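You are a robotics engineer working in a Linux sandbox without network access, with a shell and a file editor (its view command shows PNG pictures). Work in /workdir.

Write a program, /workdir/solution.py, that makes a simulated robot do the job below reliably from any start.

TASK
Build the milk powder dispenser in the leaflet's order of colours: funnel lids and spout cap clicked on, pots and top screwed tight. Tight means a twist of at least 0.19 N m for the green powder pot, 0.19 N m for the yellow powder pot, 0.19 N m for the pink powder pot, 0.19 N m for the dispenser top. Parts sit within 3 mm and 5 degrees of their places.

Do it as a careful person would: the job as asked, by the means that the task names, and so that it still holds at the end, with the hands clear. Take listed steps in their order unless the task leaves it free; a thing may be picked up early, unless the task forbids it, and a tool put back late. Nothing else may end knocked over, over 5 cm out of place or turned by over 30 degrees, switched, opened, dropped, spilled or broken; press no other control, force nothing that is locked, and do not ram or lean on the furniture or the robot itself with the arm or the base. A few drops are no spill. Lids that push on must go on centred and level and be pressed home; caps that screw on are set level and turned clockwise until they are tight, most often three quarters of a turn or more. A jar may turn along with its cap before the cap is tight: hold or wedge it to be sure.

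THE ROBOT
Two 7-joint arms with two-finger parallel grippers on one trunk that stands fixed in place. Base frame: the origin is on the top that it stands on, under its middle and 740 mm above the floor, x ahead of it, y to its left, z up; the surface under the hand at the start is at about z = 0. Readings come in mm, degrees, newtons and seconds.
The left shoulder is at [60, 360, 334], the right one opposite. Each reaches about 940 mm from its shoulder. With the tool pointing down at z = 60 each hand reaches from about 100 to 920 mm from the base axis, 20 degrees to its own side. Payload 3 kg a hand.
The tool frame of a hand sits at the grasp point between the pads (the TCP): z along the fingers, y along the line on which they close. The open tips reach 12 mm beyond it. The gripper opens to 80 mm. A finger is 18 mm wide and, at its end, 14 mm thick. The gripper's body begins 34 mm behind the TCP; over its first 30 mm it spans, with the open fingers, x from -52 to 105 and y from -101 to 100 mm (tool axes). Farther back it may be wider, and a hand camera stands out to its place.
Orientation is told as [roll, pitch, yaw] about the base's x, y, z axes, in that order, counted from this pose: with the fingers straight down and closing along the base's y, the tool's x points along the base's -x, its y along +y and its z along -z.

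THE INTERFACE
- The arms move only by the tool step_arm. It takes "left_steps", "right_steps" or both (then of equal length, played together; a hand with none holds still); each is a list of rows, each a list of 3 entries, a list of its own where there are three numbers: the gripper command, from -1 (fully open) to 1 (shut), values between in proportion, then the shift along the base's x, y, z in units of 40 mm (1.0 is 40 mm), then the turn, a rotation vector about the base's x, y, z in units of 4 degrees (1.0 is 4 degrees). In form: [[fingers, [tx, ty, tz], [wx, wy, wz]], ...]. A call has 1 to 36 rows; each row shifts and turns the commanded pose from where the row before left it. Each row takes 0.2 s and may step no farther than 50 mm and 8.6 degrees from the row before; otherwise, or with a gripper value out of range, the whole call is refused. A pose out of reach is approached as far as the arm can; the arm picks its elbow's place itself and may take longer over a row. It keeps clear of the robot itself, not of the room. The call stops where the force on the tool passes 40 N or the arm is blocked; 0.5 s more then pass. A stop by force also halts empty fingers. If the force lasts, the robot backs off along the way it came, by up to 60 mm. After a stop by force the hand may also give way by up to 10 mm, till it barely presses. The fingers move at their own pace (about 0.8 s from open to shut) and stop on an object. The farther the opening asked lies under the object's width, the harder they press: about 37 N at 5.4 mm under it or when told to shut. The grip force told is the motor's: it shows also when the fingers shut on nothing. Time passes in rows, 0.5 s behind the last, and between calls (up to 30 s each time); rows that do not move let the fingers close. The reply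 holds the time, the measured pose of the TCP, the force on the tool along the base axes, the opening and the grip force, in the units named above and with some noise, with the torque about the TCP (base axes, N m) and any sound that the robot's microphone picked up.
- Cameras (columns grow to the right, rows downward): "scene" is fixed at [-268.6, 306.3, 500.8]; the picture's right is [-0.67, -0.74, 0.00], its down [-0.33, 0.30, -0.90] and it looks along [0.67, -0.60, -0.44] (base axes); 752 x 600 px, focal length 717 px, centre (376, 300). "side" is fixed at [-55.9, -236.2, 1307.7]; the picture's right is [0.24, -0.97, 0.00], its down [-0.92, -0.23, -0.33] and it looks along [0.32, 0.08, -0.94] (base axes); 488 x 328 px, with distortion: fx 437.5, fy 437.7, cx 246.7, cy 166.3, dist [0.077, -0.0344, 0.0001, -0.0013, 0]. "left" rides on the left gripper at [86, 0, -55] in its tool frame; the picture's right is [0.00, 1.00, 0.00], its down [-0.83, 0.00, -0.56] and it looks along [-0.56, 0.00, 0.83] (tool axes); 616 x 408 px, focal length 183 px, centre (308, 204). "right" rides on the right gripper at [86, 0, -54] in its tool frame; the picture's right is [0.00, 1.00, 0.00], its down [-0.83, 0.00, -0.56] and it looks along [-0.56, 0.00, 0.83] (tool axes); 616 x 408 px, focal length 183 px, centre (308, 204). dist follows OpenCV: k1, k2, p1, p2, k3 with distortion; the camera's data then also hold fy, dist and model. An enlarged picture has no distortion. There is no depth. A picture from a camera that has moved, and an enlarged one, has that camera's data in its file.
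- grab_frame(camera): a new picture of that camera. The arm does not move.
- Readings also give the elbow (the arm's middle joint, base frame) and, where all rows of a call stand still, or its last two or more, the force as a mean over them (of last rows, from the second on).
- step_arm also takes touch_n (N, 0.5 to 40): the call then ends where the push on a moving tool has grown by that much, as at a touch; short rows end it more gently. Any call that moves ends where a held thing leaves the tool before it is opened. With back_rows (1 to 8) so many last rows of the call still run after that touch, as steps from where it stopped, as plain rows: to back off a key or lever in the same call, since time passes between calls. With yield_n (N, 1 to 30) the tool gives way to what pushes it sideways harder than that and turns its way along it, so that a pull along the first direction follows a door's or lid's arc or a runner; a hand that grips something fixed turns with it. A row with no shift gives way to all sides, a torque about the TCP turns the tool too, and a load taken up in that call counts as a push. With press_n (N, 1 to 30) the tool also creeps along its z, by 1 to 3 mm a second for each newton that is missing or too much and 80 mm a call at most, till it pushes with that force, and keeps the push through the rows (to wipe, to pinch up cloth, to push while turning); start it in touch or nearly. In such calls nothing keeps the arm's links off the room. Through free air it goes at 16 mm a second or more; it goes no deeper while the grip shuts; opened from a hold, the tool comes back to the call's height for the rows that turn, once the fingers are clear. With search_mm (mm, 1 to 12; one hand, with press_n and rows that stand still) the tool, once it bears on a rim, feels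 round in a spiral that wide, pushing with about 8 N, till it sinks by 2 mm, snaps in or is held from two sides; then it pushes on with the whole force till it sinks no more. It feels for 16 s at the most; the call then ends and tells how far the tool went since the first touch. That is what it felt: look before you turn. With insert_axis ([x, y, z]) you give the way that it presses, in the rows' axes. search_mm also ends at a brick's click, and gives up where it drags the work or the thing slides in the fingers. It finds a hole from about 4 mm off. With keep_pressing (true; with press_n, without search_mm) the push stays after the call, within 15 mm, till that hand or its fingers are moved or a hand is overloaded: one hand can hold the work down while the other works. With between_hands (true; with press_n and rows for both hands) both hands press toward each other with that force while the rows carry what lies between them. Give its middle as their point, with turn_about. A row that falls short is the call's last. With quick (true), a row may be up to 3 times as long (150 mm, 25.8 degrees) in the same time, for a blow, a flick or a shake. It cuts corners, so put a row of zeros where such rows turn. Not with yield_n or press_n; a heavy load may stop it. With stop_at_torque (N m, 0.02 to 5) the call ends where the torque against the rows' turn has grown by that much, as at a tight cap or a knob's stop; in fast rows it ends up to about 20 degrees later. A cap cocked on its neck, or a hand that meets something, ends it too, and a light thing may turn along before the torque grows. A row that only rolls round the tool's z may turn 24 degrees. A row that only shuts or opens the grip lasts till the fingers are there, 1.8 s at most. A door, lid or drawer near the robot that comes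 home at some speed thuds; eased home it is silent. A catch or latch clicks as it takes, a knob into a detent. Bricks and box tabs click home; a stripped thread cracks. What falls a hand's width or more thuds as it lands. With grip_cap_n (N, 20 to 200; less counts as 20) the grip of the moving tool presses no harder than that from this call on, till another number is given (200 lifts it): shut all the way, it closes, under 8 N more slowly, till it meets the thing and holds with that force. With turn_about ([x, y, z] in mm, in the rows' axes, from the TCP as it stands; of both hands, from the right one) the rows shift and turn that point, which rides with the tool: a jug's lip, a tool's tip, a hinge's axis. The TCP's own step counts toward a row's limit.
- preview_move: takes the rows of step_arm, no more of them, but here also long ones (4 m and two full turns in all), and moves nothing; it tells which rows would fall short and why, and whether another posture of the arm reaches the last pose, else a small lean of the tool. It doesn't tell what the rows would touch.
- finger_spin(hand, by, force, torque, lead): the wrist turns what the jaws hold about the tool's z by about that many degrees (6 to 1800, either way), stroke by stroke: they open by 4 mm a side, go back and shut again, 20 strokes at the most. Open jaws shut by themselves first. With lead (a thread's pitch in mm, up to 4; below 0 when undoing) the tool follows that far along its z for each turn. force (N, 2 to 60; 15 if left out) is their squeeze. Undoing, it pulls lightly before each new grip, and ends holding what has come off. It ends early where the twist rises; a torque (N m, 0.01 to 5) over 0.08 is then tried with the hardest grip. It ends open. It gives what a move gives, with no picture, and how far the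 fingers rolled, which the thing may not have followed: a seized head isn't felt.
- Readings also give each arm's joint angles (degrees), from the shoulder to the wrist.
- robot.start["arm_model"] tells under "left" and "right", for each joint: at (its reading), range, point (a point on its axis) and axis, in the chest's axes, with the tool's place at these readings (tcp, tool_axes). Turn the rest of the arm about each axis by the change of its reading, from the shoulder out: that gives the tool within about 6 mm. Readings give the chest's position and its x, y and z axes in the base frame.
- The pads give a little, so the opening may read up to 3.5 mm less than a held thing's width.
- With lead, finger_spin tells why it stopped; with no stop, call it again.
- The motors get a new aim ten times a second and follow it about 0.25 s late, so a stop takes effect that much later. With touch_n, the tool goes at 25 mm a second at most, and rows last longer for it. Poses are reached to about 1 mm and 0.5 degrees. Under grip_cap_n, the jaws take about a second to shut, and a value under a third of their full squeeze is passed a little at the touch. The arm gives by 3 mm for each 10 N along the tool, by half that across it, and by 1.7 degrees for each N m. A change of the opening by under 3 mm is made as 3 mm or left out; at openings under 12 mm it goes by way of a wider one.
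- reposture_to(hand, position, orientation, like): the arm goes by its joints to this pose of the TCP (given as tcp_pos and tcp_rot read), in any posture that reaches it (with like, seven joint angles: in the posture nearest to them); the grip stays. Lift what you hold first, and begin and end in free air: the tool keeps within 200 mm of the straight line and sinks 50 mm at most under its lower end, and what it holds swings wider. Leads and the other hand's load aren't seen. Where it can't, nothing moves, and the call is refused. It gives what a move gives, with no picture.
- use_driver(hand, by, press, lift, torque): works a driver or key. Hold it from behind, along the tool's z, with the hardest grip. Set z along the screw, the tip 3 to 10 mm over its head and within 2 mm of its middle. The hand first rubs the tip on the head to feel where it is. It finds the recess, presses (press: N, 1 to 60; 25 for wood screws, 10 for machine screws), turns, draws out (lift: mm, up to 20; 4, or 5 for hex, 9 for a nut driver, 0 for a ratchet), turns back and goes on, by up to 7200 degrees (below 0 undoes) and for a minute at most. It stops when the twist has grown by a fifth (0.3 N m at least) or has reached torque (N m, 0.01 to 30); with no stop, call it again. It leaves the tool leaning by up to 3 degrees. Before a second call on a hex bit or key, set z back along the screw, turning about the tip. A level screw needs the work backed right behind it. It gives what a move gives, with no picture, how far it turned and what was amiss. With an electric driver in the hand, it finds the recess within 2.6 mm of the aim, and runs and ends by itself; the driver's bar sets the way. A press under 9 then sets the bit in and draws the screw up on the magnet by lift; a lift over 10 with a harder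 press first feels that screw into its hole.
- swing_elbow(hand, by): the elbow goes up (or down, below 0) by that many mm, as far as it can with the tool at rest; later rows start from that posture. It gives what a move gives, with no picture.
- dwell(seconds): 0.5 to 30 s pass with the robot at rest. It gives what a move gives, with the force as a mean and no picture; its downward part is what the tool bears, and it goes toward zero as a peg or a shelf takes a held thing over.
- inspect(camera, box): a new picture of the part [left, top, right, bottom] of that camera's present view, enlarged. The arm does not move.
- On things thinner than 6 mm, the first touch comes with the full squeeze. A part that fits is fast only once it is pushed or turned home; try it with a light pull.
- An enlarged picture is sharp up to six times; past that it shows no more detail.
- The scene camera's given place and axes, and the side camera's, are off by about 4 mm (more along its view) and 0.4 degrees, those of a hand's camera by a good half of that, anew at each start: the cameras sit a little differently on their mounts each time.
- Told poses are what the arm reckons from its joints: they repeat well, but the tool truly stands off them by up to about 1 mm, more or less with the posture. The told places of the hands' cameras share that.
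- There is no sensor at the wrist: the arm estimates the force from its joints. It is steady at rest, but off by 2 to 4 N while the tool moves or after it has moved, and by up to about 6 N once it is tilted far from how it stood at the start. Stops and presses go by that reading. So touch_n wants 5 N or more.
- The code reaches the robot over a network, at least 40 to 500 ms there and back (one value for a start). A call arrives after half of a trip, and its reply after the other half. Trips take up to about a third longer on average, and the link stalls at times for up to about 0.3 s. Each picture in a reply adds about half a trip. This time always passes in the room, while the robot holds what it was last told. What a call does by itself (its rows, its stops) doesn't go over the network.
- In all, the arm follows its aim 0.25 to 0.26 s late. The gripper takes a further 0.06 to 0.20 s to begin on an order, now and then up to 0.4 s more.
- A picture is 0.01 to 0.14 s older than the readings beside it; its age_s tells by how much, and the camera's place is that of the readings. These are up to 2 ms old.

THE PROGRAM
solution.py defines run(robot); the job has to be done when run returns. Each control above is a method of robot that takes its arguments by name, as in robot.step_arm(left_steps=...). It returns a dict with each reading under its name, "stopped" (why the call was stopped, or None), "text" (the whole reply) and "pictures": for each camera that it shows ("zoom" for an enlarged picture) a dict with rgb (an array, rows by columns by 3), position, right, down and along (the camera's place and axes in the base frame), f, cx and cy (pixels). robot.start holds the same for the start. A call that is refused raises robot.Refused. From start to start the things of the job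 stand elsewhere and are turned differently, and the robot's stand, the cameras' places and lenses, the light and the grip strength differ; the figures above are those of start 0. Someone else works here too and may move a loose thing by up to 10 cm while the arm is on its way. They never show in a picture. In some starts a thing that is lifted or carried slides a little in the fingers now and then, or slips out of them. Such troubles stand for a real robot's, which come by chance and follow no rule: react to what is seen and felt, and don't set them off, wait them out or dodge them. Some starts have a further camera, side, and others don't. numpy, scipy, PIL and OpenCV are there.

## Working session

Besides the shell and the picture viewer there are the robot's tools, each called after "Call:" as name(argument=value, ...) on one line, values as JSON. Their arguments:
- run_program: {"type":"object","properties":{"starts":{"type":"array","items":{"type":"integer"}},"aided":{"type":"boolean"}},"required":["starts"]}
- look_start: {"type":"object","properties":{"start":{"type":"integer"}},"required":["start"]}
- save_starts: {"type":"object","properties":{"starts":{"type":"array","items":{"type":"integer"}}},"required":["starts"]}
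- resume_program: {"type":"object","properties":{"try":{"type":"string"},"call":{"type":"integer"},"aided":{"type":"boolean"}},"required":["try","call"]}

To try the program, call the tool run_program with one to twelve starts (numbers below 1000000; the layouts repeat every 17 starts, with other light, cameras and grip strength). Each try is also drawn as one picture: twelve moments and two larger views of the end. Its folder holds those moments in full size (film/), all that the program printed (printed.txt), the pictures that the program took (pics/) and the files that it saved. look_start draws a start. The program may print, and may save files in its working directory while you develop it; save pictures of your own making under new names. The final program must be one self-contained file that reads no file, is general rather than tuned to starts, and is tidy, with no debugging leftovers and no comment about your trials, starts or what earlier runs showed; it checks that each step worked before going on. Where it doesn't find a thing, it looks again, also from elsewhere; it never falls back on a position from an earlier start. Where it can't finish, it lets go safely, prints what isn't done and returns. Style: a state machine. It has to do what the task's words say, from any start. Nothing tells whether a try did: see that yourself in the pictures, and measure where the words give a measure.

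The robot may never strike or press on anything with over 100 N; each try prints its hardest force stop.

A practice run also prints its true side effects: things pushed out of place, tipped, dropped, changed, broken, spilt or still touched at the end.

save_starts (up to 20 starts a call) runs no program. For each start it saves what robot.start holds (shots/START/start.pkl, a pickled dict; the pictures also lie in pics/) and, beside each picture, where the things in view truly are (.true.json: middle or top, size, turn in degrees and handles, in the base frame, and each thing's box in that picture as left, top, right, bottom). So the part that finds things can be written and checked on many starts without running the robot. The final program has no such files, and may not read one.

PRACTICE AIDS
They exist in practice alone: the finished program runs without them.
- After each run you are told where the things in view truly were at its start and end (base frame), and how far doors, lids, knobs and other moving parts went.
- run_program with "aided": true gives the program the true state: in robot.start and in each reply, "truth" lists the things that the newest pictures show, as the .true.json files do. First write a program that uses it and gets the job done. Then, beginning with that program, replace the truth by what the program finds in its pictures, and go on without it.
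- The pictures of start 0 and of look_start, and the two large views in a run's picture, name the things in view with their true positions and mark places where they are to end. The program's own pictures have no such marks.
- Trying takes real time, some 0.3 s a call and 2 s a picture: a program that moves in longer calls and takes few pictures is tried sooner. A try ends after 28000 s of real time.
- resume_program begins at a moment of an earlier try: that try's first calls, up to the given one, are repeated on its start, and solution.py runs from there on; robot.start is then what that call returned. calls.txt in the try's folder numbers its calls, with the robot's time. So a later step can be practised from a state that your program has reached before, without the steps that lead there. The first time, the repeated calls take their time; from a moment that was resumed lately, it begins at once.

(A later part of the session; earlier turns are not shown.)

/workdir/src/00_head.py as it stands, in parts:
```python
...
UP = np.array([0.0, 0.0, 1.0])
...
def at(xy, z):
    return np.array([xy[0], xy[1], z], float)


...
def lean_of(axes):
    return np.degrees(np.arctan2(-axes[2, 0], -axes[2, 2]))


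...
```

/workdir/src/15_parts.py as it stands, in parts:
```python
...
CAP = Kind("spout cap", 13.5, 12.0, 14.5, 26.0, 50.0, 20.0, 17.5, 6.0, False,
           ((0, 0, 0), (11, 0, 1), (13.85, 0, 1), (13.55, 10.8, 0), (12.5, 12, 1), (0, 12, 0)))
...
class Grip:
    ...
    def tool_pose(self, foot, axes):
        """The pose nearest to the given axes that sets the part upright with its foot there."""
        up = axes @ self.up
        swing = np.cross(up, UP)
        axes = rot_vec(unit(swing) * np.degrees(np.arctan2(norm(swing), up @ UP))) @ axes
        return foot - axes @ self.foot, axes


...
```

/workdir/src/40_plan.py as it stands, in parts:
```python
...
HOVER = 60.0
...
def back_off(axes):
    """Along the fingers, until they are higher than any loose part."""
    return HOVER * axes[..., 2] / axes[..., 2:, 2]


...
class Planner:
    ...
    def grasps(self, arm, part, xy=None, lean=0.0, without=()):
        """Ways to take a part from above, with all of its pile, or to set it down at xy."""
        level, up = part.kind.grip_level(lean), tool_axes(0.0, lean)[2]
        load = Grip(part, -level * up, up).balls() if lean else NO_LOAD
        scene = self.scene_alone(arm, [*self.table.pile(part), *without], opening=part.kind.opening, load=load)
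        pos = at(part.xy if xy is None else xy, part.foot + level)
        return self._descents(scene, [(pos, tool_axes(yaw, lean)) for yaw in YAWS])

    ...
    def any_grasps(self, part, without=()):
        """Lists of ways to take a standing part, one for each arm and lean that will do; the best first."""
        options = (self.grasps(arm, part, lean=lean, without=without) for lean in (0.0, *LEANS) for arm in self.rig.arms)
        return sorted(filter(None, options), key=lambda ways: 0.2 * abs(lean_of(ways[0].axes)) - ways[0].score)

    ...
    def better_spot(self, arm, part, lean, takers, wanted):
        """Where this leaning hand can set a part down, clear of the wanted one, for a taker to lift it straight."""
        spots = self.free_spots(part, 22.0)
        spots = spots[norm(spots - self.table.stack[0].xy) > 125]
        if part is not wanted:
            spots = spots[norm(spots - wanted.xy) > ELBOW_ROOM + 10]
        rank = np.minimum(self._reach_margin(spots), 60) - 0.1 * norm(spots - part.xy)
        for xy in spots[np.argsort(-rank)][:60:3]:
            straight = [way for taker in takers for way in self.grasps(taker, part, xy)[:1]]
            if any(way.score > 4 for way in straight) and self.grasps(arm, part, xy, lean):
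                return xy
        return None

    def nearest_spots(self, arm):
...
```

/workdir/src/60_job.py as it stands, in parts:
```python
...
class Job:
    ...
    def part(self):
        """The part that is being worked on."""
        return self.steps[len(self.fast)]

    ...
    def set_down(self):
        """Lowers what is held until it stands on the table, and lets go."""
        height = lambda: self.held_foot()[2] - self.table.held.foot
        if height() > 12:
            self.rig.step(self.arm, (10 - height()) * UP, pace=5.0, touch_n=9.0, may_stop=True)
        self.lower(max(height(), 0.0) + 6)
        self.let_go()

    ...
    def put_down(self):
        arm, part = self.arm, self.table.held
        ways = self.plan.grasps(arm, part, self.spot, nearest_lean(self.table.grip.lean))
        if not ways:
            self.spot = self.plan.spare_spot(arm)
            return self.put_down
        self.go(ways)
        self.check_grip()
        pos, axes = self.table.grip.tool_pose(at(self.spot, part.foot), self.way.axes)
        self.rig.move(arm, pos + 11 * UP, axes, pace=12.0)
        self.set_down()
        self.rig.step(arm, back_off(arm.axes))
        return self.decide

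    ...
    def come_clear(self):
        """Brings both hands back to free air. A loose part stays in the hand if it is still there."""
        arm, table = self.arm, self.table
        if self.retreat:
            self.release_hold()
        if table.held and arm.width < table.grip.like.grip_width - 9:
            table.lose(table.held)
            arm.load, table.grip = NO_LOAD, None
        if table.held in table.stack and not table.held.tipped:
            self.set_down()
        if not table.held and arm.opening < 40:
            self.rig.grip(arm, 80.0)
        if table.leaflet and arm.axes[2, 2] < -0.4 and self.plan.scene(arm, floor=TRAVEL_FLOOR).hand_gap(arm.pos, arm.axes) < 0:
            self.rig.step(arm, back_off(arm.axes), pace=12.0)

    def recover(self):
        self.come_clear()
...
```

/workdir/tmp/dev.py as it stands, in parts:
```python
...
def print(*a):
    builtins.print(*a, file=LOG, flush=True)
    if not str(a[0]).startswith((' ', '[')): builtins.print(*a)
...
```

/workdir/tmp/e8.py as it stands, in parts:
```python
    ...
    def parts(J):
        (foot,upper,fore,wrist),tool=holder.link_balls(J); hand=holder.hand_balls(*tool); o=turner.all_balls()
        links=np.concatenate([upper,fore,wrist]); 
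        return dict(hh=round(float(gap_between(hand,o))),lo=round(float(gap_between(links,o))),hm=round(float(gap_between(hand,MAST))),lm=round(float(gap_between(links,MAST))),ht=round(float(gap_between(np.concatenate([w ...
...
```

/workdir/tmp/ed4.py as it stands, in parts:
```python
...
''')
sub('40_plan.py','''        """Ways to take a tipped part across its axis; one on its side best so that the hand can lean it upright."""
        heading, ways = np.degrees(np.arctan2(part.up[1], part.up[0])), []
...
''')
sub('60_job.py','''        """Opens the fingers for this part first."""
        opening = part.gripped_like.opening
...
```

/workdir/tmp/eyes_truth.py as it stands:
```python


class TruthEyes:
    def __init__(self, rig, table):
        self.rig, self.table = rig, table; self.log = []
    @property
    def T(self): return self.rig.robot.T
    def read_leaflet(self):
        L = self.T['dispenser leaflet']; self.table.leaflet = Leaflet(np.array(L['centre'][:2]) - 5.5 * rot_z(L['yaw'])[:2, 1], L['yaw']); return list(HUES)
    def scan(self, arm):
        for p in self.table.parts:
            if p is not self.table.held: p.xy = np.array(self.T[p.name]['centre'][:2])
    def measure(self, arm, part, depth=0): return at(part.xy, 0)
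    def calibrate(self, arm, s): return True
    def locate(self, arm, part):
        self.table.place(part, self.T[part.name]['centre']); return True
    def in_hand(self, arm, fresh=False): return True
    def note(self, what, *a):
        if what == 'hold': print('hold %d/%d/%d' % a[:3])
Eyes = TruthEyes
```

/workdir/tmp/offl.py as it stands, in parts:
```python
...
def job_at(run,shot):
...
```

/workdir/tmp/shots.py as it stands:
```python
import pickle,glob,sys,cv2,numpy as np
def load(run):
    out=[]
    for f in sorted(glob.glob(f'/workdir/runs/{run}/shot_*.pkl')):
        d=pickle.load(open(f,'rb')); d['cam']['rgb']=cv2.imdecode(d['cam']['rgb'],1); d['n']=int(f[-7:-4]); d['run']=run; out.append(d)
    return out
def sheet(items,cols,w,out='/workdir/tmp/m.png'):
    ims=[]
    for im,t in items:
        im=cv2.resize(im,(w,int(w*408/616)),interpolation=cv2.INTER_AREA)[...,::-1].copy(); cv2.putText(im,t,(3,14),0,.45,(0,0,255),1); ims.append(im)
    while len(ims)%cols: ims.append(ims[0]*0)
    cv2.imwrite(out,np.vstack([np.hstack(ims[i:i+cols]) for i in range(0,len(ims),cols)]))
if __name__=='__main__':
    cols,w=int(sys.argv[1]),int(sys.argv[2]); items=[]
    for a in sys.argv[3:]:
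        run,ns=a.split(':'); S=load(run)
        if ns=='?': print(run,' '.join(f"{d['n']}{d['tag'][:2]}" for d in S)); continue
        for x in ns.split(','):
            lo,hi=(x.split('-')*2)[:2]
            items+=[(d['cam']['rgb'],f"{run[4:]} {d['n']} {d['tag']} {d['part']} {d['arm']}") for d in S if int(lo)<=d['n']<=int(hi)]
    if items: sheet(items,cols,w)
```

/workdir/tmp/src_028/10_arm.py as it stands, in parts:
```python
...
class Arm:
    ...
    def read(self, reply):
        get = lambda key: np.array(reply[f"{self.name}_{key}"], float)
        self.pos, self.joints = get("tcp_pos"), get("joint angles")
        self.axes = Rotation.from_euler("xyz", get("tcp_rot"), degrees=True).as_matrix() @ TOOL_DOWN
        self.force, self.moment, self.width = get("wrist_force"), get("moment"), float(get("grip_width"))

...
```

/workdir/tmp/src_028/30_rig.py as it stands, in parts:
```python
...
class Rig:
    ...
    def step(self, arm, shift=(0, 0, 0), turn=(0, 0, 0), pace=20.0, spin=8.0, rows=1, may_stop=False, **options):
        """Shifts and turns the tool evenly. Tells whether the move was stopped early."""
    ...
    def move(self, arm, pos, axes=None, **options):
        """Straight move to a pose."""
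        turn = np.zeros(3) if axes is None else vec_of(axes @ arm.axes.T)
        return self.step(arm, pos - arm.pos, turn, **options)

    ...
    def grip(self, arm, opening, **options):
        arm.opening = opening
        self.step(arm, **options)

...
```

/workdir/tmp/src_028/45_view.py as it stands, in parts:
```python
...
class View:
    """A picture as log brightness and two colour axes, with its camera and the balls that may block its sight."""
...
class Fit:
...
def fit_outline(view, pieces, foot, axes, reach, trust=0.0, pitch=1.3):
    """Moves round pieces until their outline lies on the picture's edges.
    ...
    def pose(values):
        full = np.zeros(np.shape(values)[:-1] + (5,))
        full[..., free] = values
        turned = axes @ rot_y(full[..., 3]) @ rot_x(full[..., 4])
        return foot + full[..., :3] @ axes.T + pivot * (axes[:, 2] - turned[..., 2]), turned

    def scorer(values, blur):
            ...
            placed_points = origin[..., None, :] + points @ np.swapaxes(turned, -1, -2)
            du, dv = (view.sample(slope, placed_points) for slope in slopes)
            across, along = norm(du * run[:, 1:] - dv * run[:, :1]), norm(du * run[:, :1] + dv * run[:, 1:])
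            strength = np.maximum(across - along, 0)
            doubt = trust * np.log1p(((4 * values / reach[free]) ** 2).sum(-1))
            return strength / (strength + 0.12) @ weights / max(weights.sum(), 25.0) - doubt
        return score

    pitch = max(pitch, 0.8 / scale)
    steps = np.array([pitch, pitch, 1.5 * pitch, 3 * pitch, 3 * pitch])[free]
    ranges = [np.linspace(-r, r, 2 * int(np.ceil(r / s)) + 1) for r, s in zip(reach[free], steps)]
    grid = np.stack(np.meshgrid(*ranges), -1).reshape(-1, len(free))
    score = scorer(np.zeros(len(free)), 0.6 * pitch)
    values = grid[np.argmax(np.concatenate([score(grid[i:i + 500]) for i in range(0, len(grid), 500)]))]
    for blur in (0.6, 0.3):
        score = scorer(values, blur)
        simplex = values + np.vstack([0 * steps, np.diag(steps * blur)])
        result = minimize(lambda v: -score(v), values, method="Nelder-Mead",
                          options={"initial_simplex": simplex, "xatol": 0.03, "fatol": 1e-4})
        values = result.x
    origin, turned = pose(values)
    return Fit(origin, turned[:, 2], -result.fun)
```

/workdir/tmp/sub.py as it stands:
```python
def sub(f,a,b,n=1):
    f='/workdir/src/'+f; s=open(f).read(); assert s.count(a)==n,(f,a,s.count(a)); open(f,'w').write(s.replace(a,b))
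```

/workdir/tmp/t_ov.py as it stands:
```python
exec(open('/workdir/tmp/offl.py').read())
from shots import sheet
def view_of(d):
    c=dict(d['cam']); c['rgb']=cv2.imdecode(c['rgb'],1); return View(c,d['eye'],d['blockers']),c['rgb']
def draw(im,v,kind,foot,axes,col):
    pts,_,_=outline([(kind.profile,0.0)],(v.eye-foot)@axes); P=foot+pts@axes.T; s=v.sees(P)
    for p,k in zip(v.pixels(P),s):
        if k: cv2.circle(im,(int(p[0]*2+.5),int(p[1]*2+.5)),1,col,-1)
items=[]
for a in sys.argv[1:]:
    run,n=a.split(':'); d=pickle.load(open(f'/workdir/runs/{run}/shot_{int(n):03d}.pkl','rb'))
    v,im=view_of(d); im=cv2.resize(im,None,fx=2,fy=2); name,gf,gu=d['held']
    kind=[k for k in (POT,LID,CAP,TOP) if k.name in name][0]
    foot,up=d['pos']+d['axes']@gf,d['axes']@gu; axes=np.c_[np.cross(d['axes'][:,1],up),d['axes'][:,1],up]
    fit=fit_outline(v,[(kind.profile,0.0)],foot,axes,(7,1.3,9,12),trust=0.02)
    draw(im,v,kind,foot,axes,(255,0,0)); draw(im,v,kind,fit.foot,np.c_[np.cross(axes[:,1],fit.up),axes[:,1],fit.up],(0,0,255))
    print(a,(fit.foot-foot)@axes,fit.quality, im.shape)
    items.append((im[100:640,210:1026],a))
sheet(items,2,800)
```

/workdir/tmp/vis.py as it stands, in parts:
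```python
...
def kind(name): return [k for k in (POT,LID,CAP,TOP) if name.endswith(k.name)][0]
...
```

```bash
cd /workdir/tmp; cat > t_cap2.py <<'EOF'
exec(open('/workdir/tmp/offl.py').read())
import cv2
def view_of(d):
    c=dict(d['cam']); c['rgb']=cv2.imdecode(c['rgb'],1); return View(c,d['eye'],d['blockers'])
import re
items=[]
for f in sorted(glob.glob('/workdir/runs/02[5-9]_*/log.txt')+glob.glob('/workdir/runs/034_*/log.txt')):
    for l in open(f):
        m=re.match(r'  in_hand #(\d+) spout cap',l)
        if m: items.append((f.split('/')[-2],int(m.group(1)),'fresh' in l))
for run,n,fresh in items:
    d=pickle.load(open(f'/workdir/runs/{run}/shot_{n:03d}.pkl','rb'))
    if 'blockers' not in d or not d['held'] or 'spout cap' not in d['truth']: continue
    v=view_of(d); name,gf,gu=d['held']; kind=CAP
    foot,up=d['pos']+d['axes']@gf,d['axes']@gu; axes=np.c_[np.cross(d['axes'][:,1],up),d['axes'][:,1],up]
    true=(np.array(d['truth']['spout cap']['centre'])-foot-up*6)@axes
    out=[]
    for reach,trust in (((7,1.3,9,12),.02),((7,1.3,9,0),.02),((7,1.3,9,0),.04)):
        fit=fit_outline(v,[(kind.profile,0.0)],foot,axes,reach,trust=trust)
        shift=(fit.foot-foot+(fit.up-up)*6)@axes
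        out.append('%5.1f %5.1f %5.1f q%.2f'%((shift-true)[0],(shift-true)[2],np.degrees(np.arcsin(fit.up@axes[:,0])),fit.quality))
    print(run,'%3d'%n,'F' if fresh else ' ','lean %3.0f'%lean_of(d['axes']),'true %5.1f %5.1f'%(true[0],true[2]),'|',' | '.join(out))
EOF
python3 t_cap2.py; python3 t_ov.py 034_start67:86 034_start59:94 034_start63:107 034_start46:91
```

```text
027_start0  39   lean  -1 true   0.3  -0.3 |  -0.7   0.6   0.8 q0.49 |  -0.4   0.3   0.0 q0.49 |  -0.4   0.3   0.0 q0.45
028_start46  93 F lean  30 true  -0.2  -0.0 |   2.2  -1.5   6.8 q0.46 |  -0.3   0.5  -0.0 q0.57 |  -0.0   0.5  -0.0 q0.54
028_start48  94 F lean  -0 true  -0.3   0.0 |  -0.4   0.8   0.2 q0.69 |  -0.3   0.7   0.0 q0.69 |  -0.1   0.6   0.0 q0.69
028_start48  95   lean  -0 true  -0.4   0.7 |  -0.8   0.3   1.3 q0.54 |   0.1  -0.4   0.0 q0.52 |   0.2  -0.5   0.0 q0.52
028_start50  91 F lean  -0 true  -1.0   0.0 |  -0.4   1.4   0.2 q0.76 |  -0.2   1.3   0.0 q0.76 |   0.1   1.0   0.0 q0.72
028_start50  92   lean   0 true  -0.0  -0.4 |  -1.0   1.6  -0.3 q0.48 |  -1.0   1.6   0.0 q0.48 |  -1.0   1.6   0.0 q0.46
028_start54  89 F lean  -0 true  -1.4  -0.0 |   0.4   0.5   0.4 q0.67 |   0.5   0.6  -0.0 q0.67 |   0.6   0.5  -0.0 q0.65
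028_start54  90   lean  -0 true  -1.1   0.6 |   0.4  -0.6   0.4 q0.49 |   0.6  -0.7   0.0 q0.48 |   0.6  -0.7   0.0 q0.48
028_start56  95 F lean  -0 true   0.7  -0.0 |  -1.1   0.5   0.4 q0.57 |  -1.0   0.4   0.0 q0.57 |  -1.0   0.4   0.0 q0.55
028_start56  96   lean  -0 true  -0.2  -0.1 |  -0.8   0.9   0.8 q0.53 |  -0.5   0.7  -0.0 q0.52 |  -0.5   0.7  -0.0 q0.47
028_start61 114 F lean   0 true  -0.1   1.0 |  -0.0   0.3   0.5 q0.68 |   0.2   0.1  -0.0 q0.67 |   0.2   0.1  -0.0 q0.67
028_start61 115   lean  -0 true   0.3   1.3 |  -0.1  -0.3   0.2 q0.51 |  -0.1  -0.3  -0.0 q0.51 |  -0.1  -0.3  -0.0 q0.51
028_start62  89 F lean   0 true  -1.1  -0.0 |  -0.1   1.4   0.4 q0.70 |   0.7   0.8   0.0 q0.69 |   0.3   1.1   0.0 q0.68
028_start62  90   lean   0 true  -0.8   0.7 |  -0.0  -0.0   0.1 q0.51 |  -0.0  -0.0   0.0 q0.51 |   0.1  -0.1   0.0 q0.49
028_start63 107 F lean  30 true   0.1  -0.0 |   2.8  -2.0   4.8 q0.48 |  -0.8  -0.1  -0.0 q0.61 |  -0.9  -0.1  -0.0 q0.57
028_start64 119 F lean  -0 true  -0.6   0.0 |   0.4   0.2   0.0 q0.78 |   0.5   0.1   0.0 q0.78 |   0.4   0.2   0.0 q0.78
028_start64 120   lean  -0 true  -1.7  -4.4 |   0.2  -0.0  -0.0 q0.37 |   0.1   0.0   0.0 q0.37 |   0.1   0.0   0.0 q0.34
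028_start65  93 F lean  -0 true   0.1   0.0 |  -0.8   0.7   0.7 q0.71 |  -0.4   0.5   0.0 q0.71 |  -0.0   0.2   0.0 q0.69
028_start65  94   lean  -0 true   0.3  -0.1 |  -0.5   0.6   0.3 q0.61 |  -0.5   0.6   0.0 q0.61 |  -0.5   0.6   0.0 q0.60
028_start66  87 F lean  -0 true  -0.6   0.0 |  -0.1   0.9   0.7 q0.68 |   0.1   0.7   0.0 q0.68 |   0.2   0.7   0.0 q0.67
028_start66  88   lean   0 true  -0.6  -0.1 |   0.3   0.5   0.7 q0.74 |   0.5   0.3  -0.0 q0.73 |   0.5   0.4  -0.0 q0.73
034_start46  90 F lean  30 true   0.4   0.0 |   1.0  -1.8   7.3 q0.47 |  -1.1   0.4  -0.0 q0.62 |  -1.0   0.3  -0.0 q0.61
034_start46  91   lean  30 true  -0.3  -0.1 |   1.0  -0.1  -1.2 q0.60 |  -0.1   0.2  -0.0 q0.59 |  -0.1   0.2  -0.0 q0.59
034_start46  94 F lean   0 true   0.3  -0.0 |  -0.2  -0.3  -2.7 q0.58 |  -1.0   0.4   0.0 q0.58 |  -0.9   0.3   0.0 q0.56
034_start46  95   lean  -0 true  -0.6  -0.5 |  -0.3   0.9  -0.1 q0.56 |  -0.3   1.0  -0.0 q0.56 |  -0.3   0.9  -0.0 q0.54
034_start49  93 F lean  -0 true   0.0   0.0 |  -0.0  -0.0  -2.1 q0.64 |  -0.6   0.6  -0.0 q0.65 |  -0.1   0.2  -0.0 q0.61
034_start49  94   lean  -0 true   0.2  -3.4 |  -0.7   0.7   0.3 q0.62 |  -0.7   0.7  -0.0 q0.62 |  -0.7   0.7  -0.0 q0.58
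034_start52  87 F lean -45 true   0.3   0.0 |  -0.2  -0.3  -0.7 q0.69 |  -0.2  -0.5   0.0 q0.69 |  -0.2   0.0   0.0 q0.67
034_start52  88   lean -44 true   0.3   0.2 |   0.1  -2.4   0.4 q0.58 |   0.1  -2.5  -0.0 q0.57 |  -0.1  -1.8  -0.0 q0.56
034_start52  95 F lean  -0 true  -0.8   0.0 |   0.7   0.3  -0.1 q0.62 |   0.7   0.3   0.0 q0.62 |   0.7   0.3   0.0 q0.62
034_start52 101 F lean  15 true  -1.4  -0.0 |   1.4  -0.1   0.8 q0.65 |   1.8  -0.3  -0.0 q0.64 |   1.7  -0.2  -0.0 q0.63
034_start52 107 F lean   0 true  -1.2  -0.0 |   0.6   0.6   0.1 q0.62 |   0.8   0.5  -0.0 q0.62 |   0.7   0.5  -0.0 q0.60
034_start52 108   lean  -0 true  -0.6   0.9 |   0.4  -0.8  -0.4 q0.56 |   0.2  -0.6  -0.0 q0.56 |   0.2  -0.7  -0.0 q0.55
034_start53 100 F lean   0 true  -1.2  -0.0 |   0.4   1.3  -0.2 q0.72 |   0.3   1.4   0.0 q0.72 |   0.4   1.3   0.0 q0.69
034_start53 101   lean   0 true  -1.0   0.4 |  -0.4   1.2   0.6 q0.49 |  -0.1   1.0   0.0 q0.48 |  -0.1   1.0   0.0 q0.45
034_start55  84 F lean  -0 true   0.2  -0.0 |  -0.4   0.9   0.5 q0.67 |  -0.4   0.9  -0.0 q0.67 |  -0.2   0.7  -0.0 q0.66
034_start55  85   lean  -0 true  -0.0  -0.1 |   0.3   0.4   0.5 q0.55 |   0.3   0.4  -0.0 q0.54 |   0.3   0.4  -0.0 q0.54
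034_start57  85 F lean   0 true  -0.4  -0.0 |  -0.5   0.3   0.1 q0.66 |  -0.4   0.2   0.0 q0.66 |  -0.4   0.2   0.0 q0.64
034_start57  86   lean   0 true  -0.7   0.5 |  -0.3  -0.0   0.8 q0.55 |  -0.1  -0.2  -0.0 q0.54 |   0.1  -0.4  -0.0 q0.53
034_start58  89 F lean   0 true  -0.3   0.0 |  -0.4   1.4   0.3 q0.66 |  -0.2   1.3  -0.0 q0.66 |  -0.1   1.2  -0.0 q0.64
034_start58  90   lean   0 true  -1.6   0.1 |   0.8   1.3   0.0 q0.60 |   0.8   1.3  -0.0 q0.60 |   0.9   1.3  -0.0 q0.57
034_start59  93 F lean   0 true   0.1  -0.0 |  -0.4   0.9   0.6 q0.64 |  -0.3   0.9   0.0 q0.64 |   0.1   0.6   0.0 q0.59
034_start59  94   lean   0 true   0.0   0.6 |   2.0  -1.1  -0.3 q0.36 |   1.1  -0.7  -0.0 q0.42 |   0.8  -0.3  -0.0 q0.31
034_start63 106 F lean  30 true   0.4   0.0 |  -0.5   0.4  -1.6 q0.65 |  -0.9   0.3   0.0 q0.62 |  -0.7   0.3   0.0 q0.59
034_start63 107   lean  30 true   0.5   0.7 |   1.4  -1.9   5.0 q0.56 |  11.5  -4.2  -0.0 q0.37 |  -0.8  -0.4  -0.0 q0.56
034_start63 108   lean  30 true  -1.2   0.9 |   0.9  -0.9   0.5 q0.54 |   1.1  -0.9  -0.0 q0.53 |   1.1  -0.9  -0.0 q0.51
034_start63 109   lean  30 true  -1.8   1.1 |   1.8  -1.1   0.5 q0.53 |   1.7  -1.1   0.0 q0.52 |   1.7  -1.1   0.0 q0.51
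034_start63 110   lean  30 true  -1.3   1.8 |   1.6  -1.9   0.3 q0.54 |   1.5  -1.8   0.0 q0.54 |   1.4  -1.9   0.0 q0.52
034_start64  85 F lean  -0 true  -0.4  -0.0 |  -0.3   0.1   0.2 q0.79 |  -0.3   0.0   0.0 q0.79 |  -0.1  -0.1   0.0 q0.78
034_start64  86   lean  -0 true   1.4  -1.8 |  -1.0   0.7   1.7 q0.44 |  -0.1   0.0   0.0 q0.42 |  -0.4   0.2   0.0 q0.40
034_start66  87 F lean   0 true  -0.1  -0.0 |  -0.3   0.8   0.6 q0.58 |  -0.1   0.6   0.0 q0.57 |  -0.1   0.6   0.0 q0.56
034_start66  88   lean   0 true   0.1   0.3 |  -0.2   0.2   0.6 q0.52 |   0.0   0.2   0.0 q0.52 |  -0.1   0.2   0.0 q0.51
034_start67  85 F lean  -0 true  -0.6  -0.0 |   0.3   1.4   0.1 q0.58 |   0.3   1.4  -0.0 q0.59 |   0.3   1.3  -0.0 q0.55
034_start67  86   lean   0 true  -0.1   0.5 |   7.5   7.0   7.7 q0.34 |  -0.6   1.1   0.0 q0.48 |  -0.3   0.8   0.0 q0.44
034_start67  88   lean   0 true  -7.2  -6.5 |  -0.1   0.9 -14.4 q0.38 |   4.7   7.3   0.0 q0.19 |   5.4   6.9   0.0 q0.18
034_start67:86 [6.6 1.4 7.5] 0.3387935813327342 (816, 1232, 3)
034_start59:94 [ 2.  -0.2 -0.5] 0.3586140171903347 (816, 1232, 3)
034_start63:107 [ 1.3 -0.4 -1.2] 0.5639375167416916 (816, 1232, 3)
034_start46:91 [ 0.8 -0.  -0.2] 0.5951875808925416 (816, 1232, 3)
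```

View /workdir/tmp/m.png

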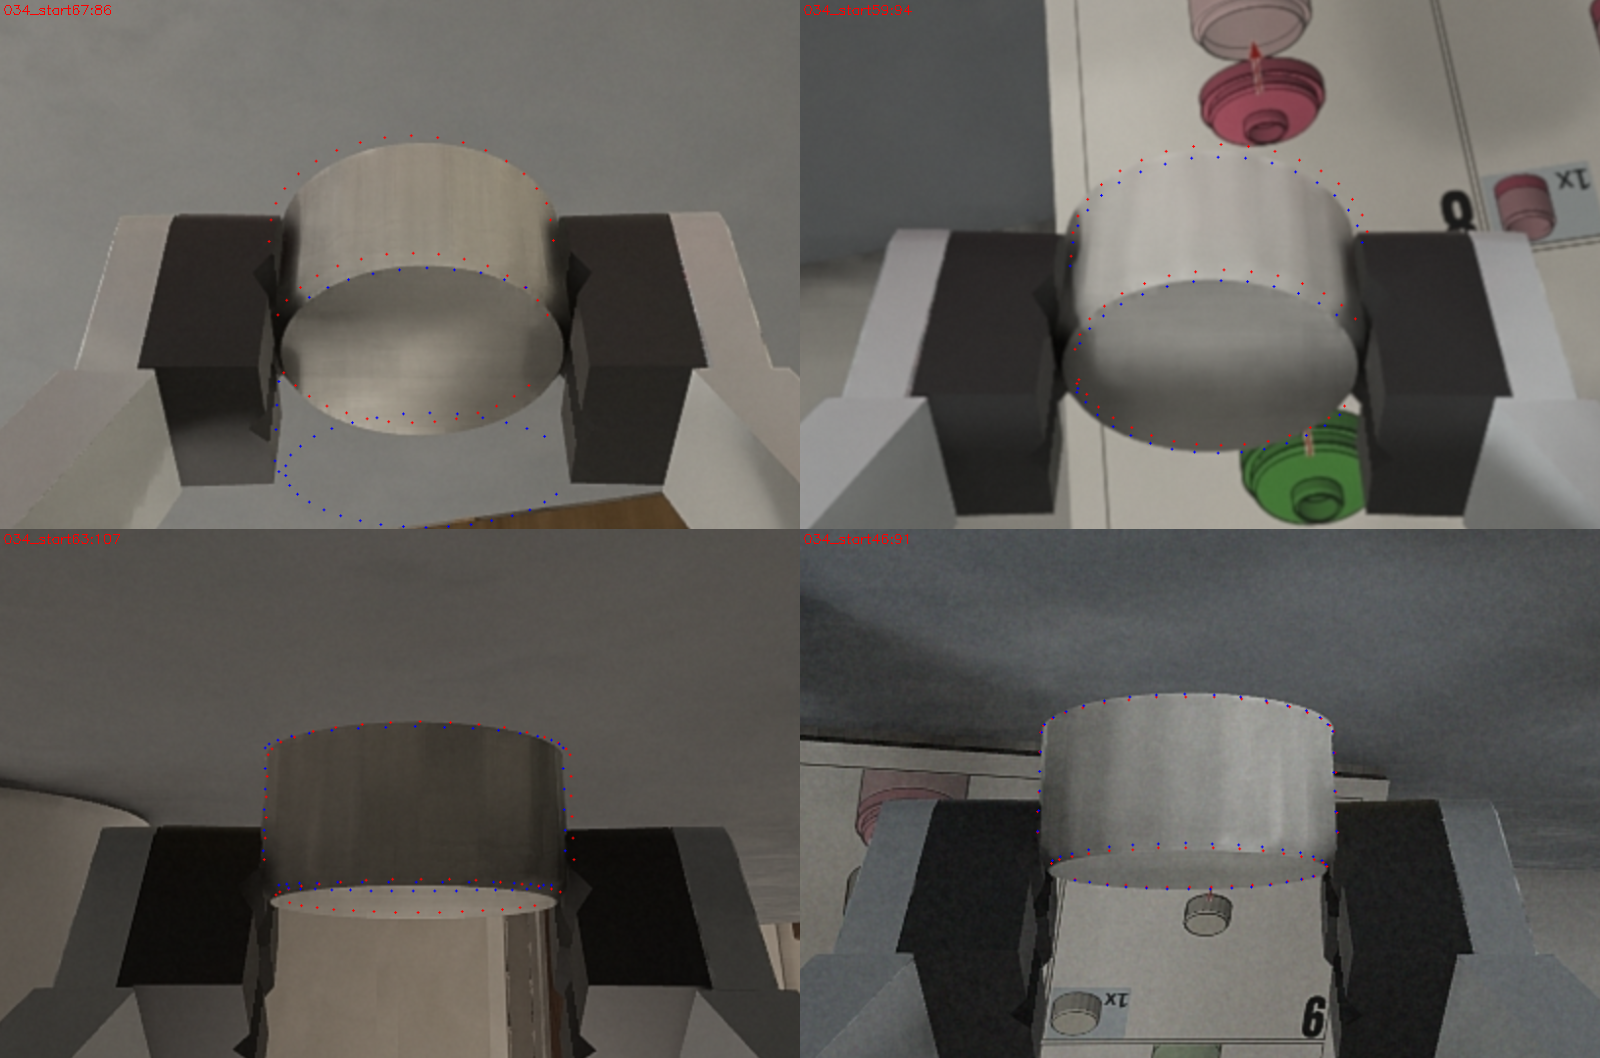

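```bash
cd /workdir; cp -r src tmp/src_034; cat > tmp/ed5.py <<'EOF'
import sys; sys.path.insert(0,'/workdir/tmp')
from sub import sub
sub('45_view.py','''    pitch = max(pitch, 0.8 / scale)
''','''    def refined(values):
        for blur in (0.6, 0.3):
            score = scorer(values, blur)
            simplex = values + np.vstack([0 * steps, np.diag(steps * blur)])
            result = minimize(lambda v: -score(v), values, method="Nelder-Mead",
                              options={"initial_simplex": simplex, "xatol": 0.03, "fatol": 1e-4})
            values = result.x
        origin, turned = pose(values)
        return Fit(origin, turned[:, 2], -result.fun)

    pitch = max(pitch, 0.8 / scale)
''')
sub('45_view.py','''    score = scorer(np.zeros(len(free)), 0.6 * pitch)
    values = grid[np.argmax(np.concatenate([score(grid[i:i + 500]) for i in range(0, len(grid), 500)]))]
    for blur in (0.6, 0.3):
        score = scorer(values, blur)
        simplex = values + np.vstack([0 * steps, np.diag(steps * blur)])
        result = minimize(lambda v: -score(v), values, method="Nelder-Mead",
                          options={"initial_simplex": simplex, "xatol": 0.03, "fatol": 1e-4})
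        values = result.x
    origin, turned = pose(values)
    return Fit(origin, turned[:, 2], -result.fun)
''','''    coarse = scorer(0 * steps, 0.6 * pitch)
    best = grid[np.argmax(np.concatenate([coarse(grid[i:i + 500]) for i in range(0, len(grid), 500)]))]
    return max(map(refined, [best, 0 * steps] if trust else [best]), key=lambda fit: fit.quality)
''')
EOF
python3 tmp/ed5.py; cd tmp; python3 t_cap2.py
```

```text
027_start0  39   lean  -1 true   0.3  -0.3 |  -0.7   0.6   0.8 q0.49 |  -0.4   0.3   0.0 q0.49 |  -0.4   0.3   0.0 q0.45
028_start46  93 F lean  30 true  -0.2  -0.0 |  -0.5   1.1  -3.5 q0.56 |  -0.3   0.5  -0.0 q0.57 |  -0.0   0.5  -0.0 q0.54
028_start48  94 F lean  -0 true  -0.3   0.0 |  -0.4   0.8   0.2 q0.69 |  -0.3   0.7   0.0 q0.69 |  -0.1   0.6   0.0 q0.69
028_start48  95   lean  -0 true  -0.4   0.7 |  -0.8   0.3   1.3 q0.54 |   0.1  -0.4   0.0 q0.52 |   0.2  -0.5   0.0 q0.52
028_start50  91 F lean  -0 true  -1.0   0.0 |  -0.4   1.4   0.2 q0.76 |  -0.2   1.3   0.0 q0.76 |   0.1   1.0   0.0 q0.72
028_start50  92   lean   0 true  -0.0  -0.4 |  -1.0   1.6  -0.3 q0.48 |  -1.0   1.6   0.0 q0.48 |  -1.0   1.6   0.0 q0.46
028_start54  89 F lean  -0 true  -1.4  -0.0 |   0.4   0.5   0.4 q0.67 |   0.5   0.6  -0.0 q0.67 |   0.6   0.5  -0.0 q0.65
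028_start54  90   lean  -0 true  -1.1   0.6 |   0.4  -0.6   0.4 q0.49 |   0.5  -0.6   0.0 q0.49 |   0.6  -0.7   0.0 q0.48
028_start56  95 F lean  -0 true   0.7  -0.0 |  -1.1   0.5   0.4 q0.57 |  -1.0   0.4   0.0 q0.57 |  -1.0   0.4   0.0 q0.55
028_start56  96   lean  -0 true  -0.2  -0.1 |  -0.8   0.9   0.8 q0.53 |  -0.5   0.7  -0.0 q0.52 |  -0.5   0.7  -0.0 q0.47
028_start61 114 F lean   0 true  -0.1   1.0 |  -0.0   0.3   0.4 q0.68 |   0.2   0.1  -0.0 q0.67 |   0.2   0.1  -0.0 q0.67
028_start61 115   lean  -0 true   0.3   1.3 |  -0.1  -0.3   0.2 q0.51 |  -0.1  -0.3  -0.0 q0.51 |  -0.1  -0.3  -0.0 q0.51
028_start62  89 F lean   0 true  -1.1  -0.0 |   0.0   1.3   0.3 q0.71 |   0.2   1.2   0.0 q0.71 |   0.3   1.1   0.0 q0.68
028_start62  90   lean   0 true  -0.8   0.7 |  -0.0  -0.0   0.1 q0.51 |  -0.0  -0.0   0.0 q0.51 |   0.1  -0.1   0.0 q0.49
028_start63 107 F lean  30 true   0.1  -0.0 |  -0.2  -0.2  -0.8 q0.63 |  -0.8  -0.1  -0.0 q0.61 |  -0.9  -0.1  -0.0 q0.57
028_start64 119 F lean  -0 true  -0.6   0.0 |   0.4   0.2   0.0 q0.78 |   0.5   0.1   0.0 q0.78 |   0.4   0.2   0.0 q0.78
028_start64 120   lean  -0 true  -1.7  -4.4 |   0.2  -0.0  -0.0 q0.37 |   0.1   0.0   0.0 q0.37 |   0.1   0.0   0.0 q0.34
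028_start65  93 F lean  -0 true   0.1   0.0 |  -0.8   0.7   0.7 q0.71 |  -0.4   0.5   0.0 q0.71 |  -0.0   0.2   0.0 q0.69
028_start65  94   lean  -0 true   0.3  -0.1 |  -0.5   0.6   0.3 q0.61 |  -0.5   0.6   0.0 q0.61 |  -0.5   0.6   0.0 q0.60
028_start66  87 F lean  -0 true  -0.6   0.0 |  -0.1   0.9   0.7 q0.68 |   0.1   0.7   0.0 q0.68 |   0.2   0.7   0.0 q0.67
028_start66  88   lean   0 true  -0.6  -0.1 |   0.3   0.5   0.7 q0.74 |   0.5   0.3  -0.0 q0.73 |   0.5   0.4  -0.0 q0.73
034_start46  90 F lean  30 true   0.4   0.0 |  -0.7   0.3  -0.8 q0.63 |  -1.1   0.4  -0.0 q0.62 |  -1.0   0.4  -0.0 q0.61
034_start46  91   lean  30 true  -0.3  -0.1 |   1.0  -0.1  -1.2 q0.60 |  -0.1   0.2  -0.0 q0.59 |  -0.1   0.2  -0.0 q0.59
034_start46  94 F lean   0 true   0.3  -0.0 |  -0.6   0.2  -0.9 q0.58 |  -1.0   0.4   0.0 q0.58 |  -0.9   0.3   0.0 q0.56
034_start46  95   lean  -0 true  -0.6  -0.5 |  -0.3   0.9  -0.1 q0.56 |  -0.3   1.0  -0.0 q0.56 |  -0.3   0.9  -0.0 q0.54
034_start49  93 F lean  -0 true   0.0   0.0 |  -0.7   0.7   0.2 q0.65 |  -0.6   0.6  -0.0 q0.65 |  -0.1   0.2  -0.0 q0.61
034_start49  94   lean  -0 true   0.2  -3.4 |  -0.8   0.8   0.3 q0.62 |  -0.7   0.7  -0.0 q0.62 |  -0.7   0.7  -0.0 q0.58
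034_start52  87 F lean -45 true   0.3   0.0 |  -0.2  -0.4  -0.5 q0.69 |  -0.2  -0.5   0.0 q0.69 |  -0.2   0.0   0.0 q0.67
034_start52  88   lean -44 true   0.3   0.2 |   0.1  -2.4   0.4 q0.58 |   0.1  -2.4  -0.0 q0.57 |   0.0  -2.3  -0.0 q0.56
034_start52  95 F lean  -0 true  -0.8   0.0 |   0.7   0.3  -0.1 q0.62 |   0.7   0.3   0.0 q0.62 |   0.7   0.3   0.0 q0.62
034_start52 101 F lean  15 true  -1.4  -0.0 |   1.4  -0.1   0.8 q0.65 |   1.8  -0.3  -0.0 q0.64 |   1.7  -0.2  -0.0 q0.63
034_start52 107 F lean   0 true  -1.2  -0.0 |   0.6   0.6   0.1 q0.62 |   0.8   0.5  -0.0 q0.62 |   0.7   0.5  -0.0 q0.60
034_start52 108   lean  -0 true  -0.6   0.9 |   0.4  -0.8  -0.4 q0.56 |   0.2  -0.6  -0.0 q0.56 |   0.2  -0.7  -0.0 q0.55
034_start53 100 F lean   0 true  -1.2  -0.0 |   0.4   1.3  -0.1 q0.72 |   0.3   1.4   0.0 q0.72 |   0.4   1.3   0.0 q0.69
034_start53 101   lean   0 true  -1.0   0.4 |  -0.4   1.2   0.6 q0.49 |  -0.1   1.1   0.0 q0.48 |  -0.1   1.0   0.0 q0.45
034_start55  84 F lean  -0 true   0.2  -0.0 |  -0.4   0.9   0.5 q0.67 |  -0.4   0.9  -0.0 q0.67 |  -0.2   0.7  -0.0 q0.67
034_start55  85   lean  -0 true  -0.0  -0.1 |   0.3   0.4   0.5 q0.55 |   0.3   0.4  -0.0 q0.54 |   0.3   0.4  -0.0 q0.54
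034_start57  85 F lean   0 true  -0.4  -0.0 |  -0.5   0.3   0.1 q0.66 |  -0.4   0.2   0.0 q0.66 |  -0.4   0.2   0.0 q0.64
034_start57  86   lean   0 true  -0.7   0.5 |  -0.3  -0.0   0.8 q0.55 |  -0.1  -0.2  -0.0 q0.54 |   0.1  -0.4  -0.0 q0.53
034_start58  89 F lean   0 true  -0.3   0.0 |  -0.4   1.4   0.3 q0.66 |  -0.2   1.3  -0.0 q0.66 |  -0.2   1.3  -0.0 q0.64
034_start58  90   lean   0 true  -1.6   0.1 |   0.8   1.3   0.0 q0.60 |   0.7   1.4  -0.0 q0.60 |   0.9   1.3  -0.0 q0.57
034_start59  93 F lean   0 true   0.1  -0.0 |  -0.4   0.9   0.6 q0.64 |  -0.3   0.9   0.0 q0.64 |   0.1   0.5   0.0 q0.59
034_start59  94   lean   0 true   0.0   0.6 |   0.2  -0.1   0.9 q0.44 |   0.4  -0.3  -0.0 q0.43 |   0.3  -0.3  -0.0 q0.38
034_start63 106 F lean  30 true   0.4   0.0 |  -0.5   0.4  -1.6 q0.65 |  -0.9   0.3   0.0 q0.62 |  -0.8   0.3   0.0 q0.60
034_start63 107   lean  30 true   0.5   0.7 |  -0.3  -0.4  -1.1 q0.61 |  -0.7  -0.4  -0.0 q0.58 |  -0.8  -0.4  -0.0 q0.56
034_start63 108   lean  30 true  -1.2   0.9 |   0.8  -0.9   0.5 q0.55 |   1.1  -0.9  -0.0 q0.53 |   1.1  -0.9  -0.0 q0.51
034_start63 109   lean  30 true  -1.8   1.1 |   1.5  -1.1   0.5 q0.53 |   1.7  -1.1   0.0 q0.52 |   1.7  -1.1   0.0 q0.51
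034_start63 110   lean  30 true  -1.3   1.8 |   1.6  -1.9   0.3 q0.54 |   1.5  -1.8   0.0 q0.54 |   1.4  -1.9   0.0 q0.52
034_start64  85 F lean  -0 true  -0.4  -0.0 |  -0.3   0.1   0.2 q0.79 |  -0.3   0.0   0.0 q0.79 |  -0.1  -0.1   0.0 q0.78
034_start64  86   lean  -0 true   1.4  -1.8 |  -0.9   0.6   1.7 q0.44 |  -0.1  -0.1   0.0 q0.42 |  -0.4   0.2   0.0 q0.40
034_start66  87 F lean   0 true  -0.1  -0.0 |  -0.3   0.7   0.5 q0.58 |  -0.1   0.7   0.0 q0.57 |  -0.1   0.6   0.0 q0.56
034_start66  88   lean   0 true   0.1   0.3 |  -0.2   0.2   0.6 q0.52 |   0.0   0.2   0.0 q0.52 |  -0.1   0.2   0.0 q0.51
034_start67  85 F lean  -0 true  -0.6  -0.0 |   0.3   1.4   0.1 q0.58 |   0.3   1.4  -0.0 q0.59 |   0.3   1.3  -0.0 q0.55
034_start67  86   lean   0 true  -0.1   0.5 |  -0.5   1.0   0.1 q0.47 |  -0.6   1.1   0.0 q0.48 |  -0.6   1.1   0.0 q0.44
034_start67  88   lean   0 true  -7.2  -6.5 |  -0.1   0.9 -14.4 q0.38 |   4.7   7.3   0.0 q0.19 |   5.4   6.9   0.0 q0.18
```

```bash
cd /workdir; cat > tmp/ed6.py <<'EOF'
import sys; sys.path.insert(0,'/workdir/tmp')
from sub import sub
sub('60_job.py','''        pos, axes = self.table.grip.tool_pose(at(self.spot, part.foot), self.way.axes)
        self.rig.move(arm, pos + 11 * UP, axes, pace=12.0)
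        self.set_down()
''','''        axes = self.way.axes
        self.rig.move(arm, at(self.spot, part.foot + 11) - axes @ self.table.grip.foot, axes, pace=12.0)
        self.set_down()
''')
sub('60_job.py','''            self.rig.step(arm, back_off(arm.axes), pace=12.0)

    def recover''','''            if self.rig.step(arm, back_off(arm.axes), pace=12.0, may_stop=True):
                self.rig.step(arm, HOVER * UP, pace=12.0)

    def recover''')
sub('40_plan.py','''        for xy in spots[np.argsort(-rank)][:60:3]:
            straight = [way for taker in takers for way in self.grasps(taker, part, xy)[:1]]
            if any(way.score > 4 for way in straight) and self.grasps(arm, part, xy, lean):
                return xy
        return None
''','''        best, found = -np.inf, None
        for xy in spots[np.argsort(-rank)][:60:3]:
            if any(way.score > 4 for taker in takers for way in self.grasps(taker, part, xy)[:1]):
                for way in self.grasps(arm, part, xy, lean)[:1]:
                    if way.score > best:
                        best, found = way.score, xy
            if best > 8:
                break
        return found
''')
EOF
python3 tmp/ed6.py; cat > tmp/t_63b.py <<'EOF'
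exec(open('/workdir/tmp/offl.py').read())
j,d=job_at('034_start63',104)
t=j.table; cap=t.parts[8]; print(cap.xy)
t0=time.time()
for ways in j.plan.any_grasps(cap)[:6]:
    w=ways[0]; xy=j.plan.better_spot(w.arm,cap,lean_of(w.axes),j.rig.arms,cap)
    print(w.arm.name,lean_of(w.axes),w.score,xy,xy is not None and j.plan.grasps(w.arm,cap,xy,lean_of(w.axes))[0].score,time.time()-t0)
EOF
OPENBLAS_NUM_THREADS=1 python3 tmp/t_63b.py
```

```text
[  69.8 -232.3]
left 29.999999999999996 3.8346713012452405 [ 260. -160.] 3.1528078634355623 18.009649515151978
```

```bash
cd /workdir; cat tmp/build.sh; sh tmp/build.sh; wc solution.py; grep -n "dev\b\|note(" solution.py | head; python3 -m pyflakes solution.py 2>&1 | head; awk 'length>130{print FILENAME": "FNR": "length}' solution.py; python3 - <<'EOF'
import ast,re,collections
s=open('/workdir/solution.py').read(); t=ast.parse(s)
names=set()
for n in ast.walk(t):
    if isinstance(n,(ast.FunctionDef,ast.ClassDef)): names.add(n.name)
    if isinstance(n,ast.Name) and isinstance(n.ctx,ast.Store): names.add(n.id)
    if isinstance(n,ast.Attribute) and isinstance(n.ctx,ast.Store): names.add(n.attr)
    if isinstance(n,ast.arg): names.add(n.arg)
    if isinstance(n,ast.alias): names.add((n.asname or n.name))
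c=collections.Counter(re.findall(r'\w+',s))
print([n for n in names if c[n]<2])
EOF
```

```text
cd /workdir
if [ $# -eq 0 ]; then cat src/*.py | grep -v '  # dev$' > solution.py; else cat src/*.py $@ > solution.py; fi
python3 -m py_compile solution.py && rm -rf __pycache__
 2015 11401 96962 solution.py
python3.13: No module named pyflakes
solution.py: 298: 136
solution.py: 532: 135
solution.py: 840: 132
solution.py: 874: 140
solution.py: 875: 135
solution.py: 885: 133
solution.py: 1256: 135
solution.py: 1309: 139
[]
```

```bash
cd /workdir; for f in src/*.py; do awk -v f=$f 'length>125 && !/# dev$/{print f":"FNR": "$0}' $f; done
```

```text
src/10_arm.py:17:            (5, balls(((0, 0, -260), (0, 0, -215), 56), ((0, 35, -185), (0, 72, -135), 42), ((0, 82, -105), (0, 88, -45), 38))))
src/15_parts.py:37:            ((0, 0, 0), (26.5, 0, 1), (29, 0, 1), (29.1, 16.4, 1), (28.7, 46.3, 1), (25.6, 46.3, 1), (24.7, 52, 1), (0, 52, 0)))
src/15_parts.py:39:            ((0, 0, 0), (26.5, 0, 1), (29, 0, 1), (29, 7, 1), (25.7, 8.5, 0), (25.5, 13.5, 0), (24.2, 15.1, 1), (9.8, 17.2, 1),
src/15_parts.py:44:            ((0, 0, 0), (26.5, 0, 1), (29, 0, 1), (29.1, 20, 1), (27.7, 23, 0), (25, 26.6, 0), (21.8, 27.6, 0), (15, 28, 0), (0, 28, 0)))
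src/20_room.py:90:         return np.min([self.hand_gap(*tool), gap_to_posts(links, np.vstack([self.posts, self.stands])) - 12, self._room_gap(links, 18),
src/40_plan.py:68:         """Prefers room at the joints' ends, no singular posture, the elbow up, and little motion, most of all with a load."""
src/40_plan.py:118:                     found = self._descents(replace(scene, opening=part.gripped_like(axes).opening), [(part.grip_point(axes), axes)])
src/40_plan.py:152:         poses = [(pos + axes @ grip.foot + grip.part.kind.grip_height * up, facing @ rot_z(roll)) for roll in (60, 90, 120, -60, -90, -120)]
src/40_plan.py:153:         scene = self.scene(taker, other=giver.all_balls(joints)[:-len(giver.load)], opening=grip.part.kind.opening, floor=TRAVEL_FLOOR)
src/40_plan.py:154:         return self._ways(scene, poses, lambda joints, axes: taker.follow(joints, -STANDOFF * axes[..., 2])[:, ::-1], keep=40)
src/40_plan.py:163:             ways = [way for way in ways[:40:4] if way.score > 5 and any(each.score > 0 for each in self.takings(giver, way.path[0]))]
src/50_eyes.py:59:         inner, outer = (border(m) @ np.swapaxes(rot_z(poses[:, 2]), 1, 2) + poses[:, None] * [1, 1, 0] for m in (margin, -margin))
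src/50_eyes.py:68:     poses = np.stack(np.meshgrid(np.arange(150.0, REACH, 16), np.arange(-600.0, 600, 16), np.arange(-170.0, -9, 4)), -1).reshape(-1, 3)
src/50_eyes.py:121:             picture = self.rig.call("inspect", camera=arm.name, box=[*map(float, np.r_[middle - half, middle + half])])["pictures"]["zoom"]
src/60_job.py:110:         if abs(self.arm.width - self.table.grip.like.grip_width) > 5 or not (part.tipped or self.eyes.in_hand(self.arm, fresh)):
src/60_job.py:156:         return sorted(ways, key=lambda way: 0.5 * self.plan.cramp(way.arm, self.part, self.site) + 6 * flipped(way) - way.score)
src/60_job.py:542:         if table.leaflet and arm.axes[2, 2] < -0.4 and self.plan.scene(arm, floor=TRAVEL_FLOOR).hand_gap(arm.pos, arm.axes) < 0:
```

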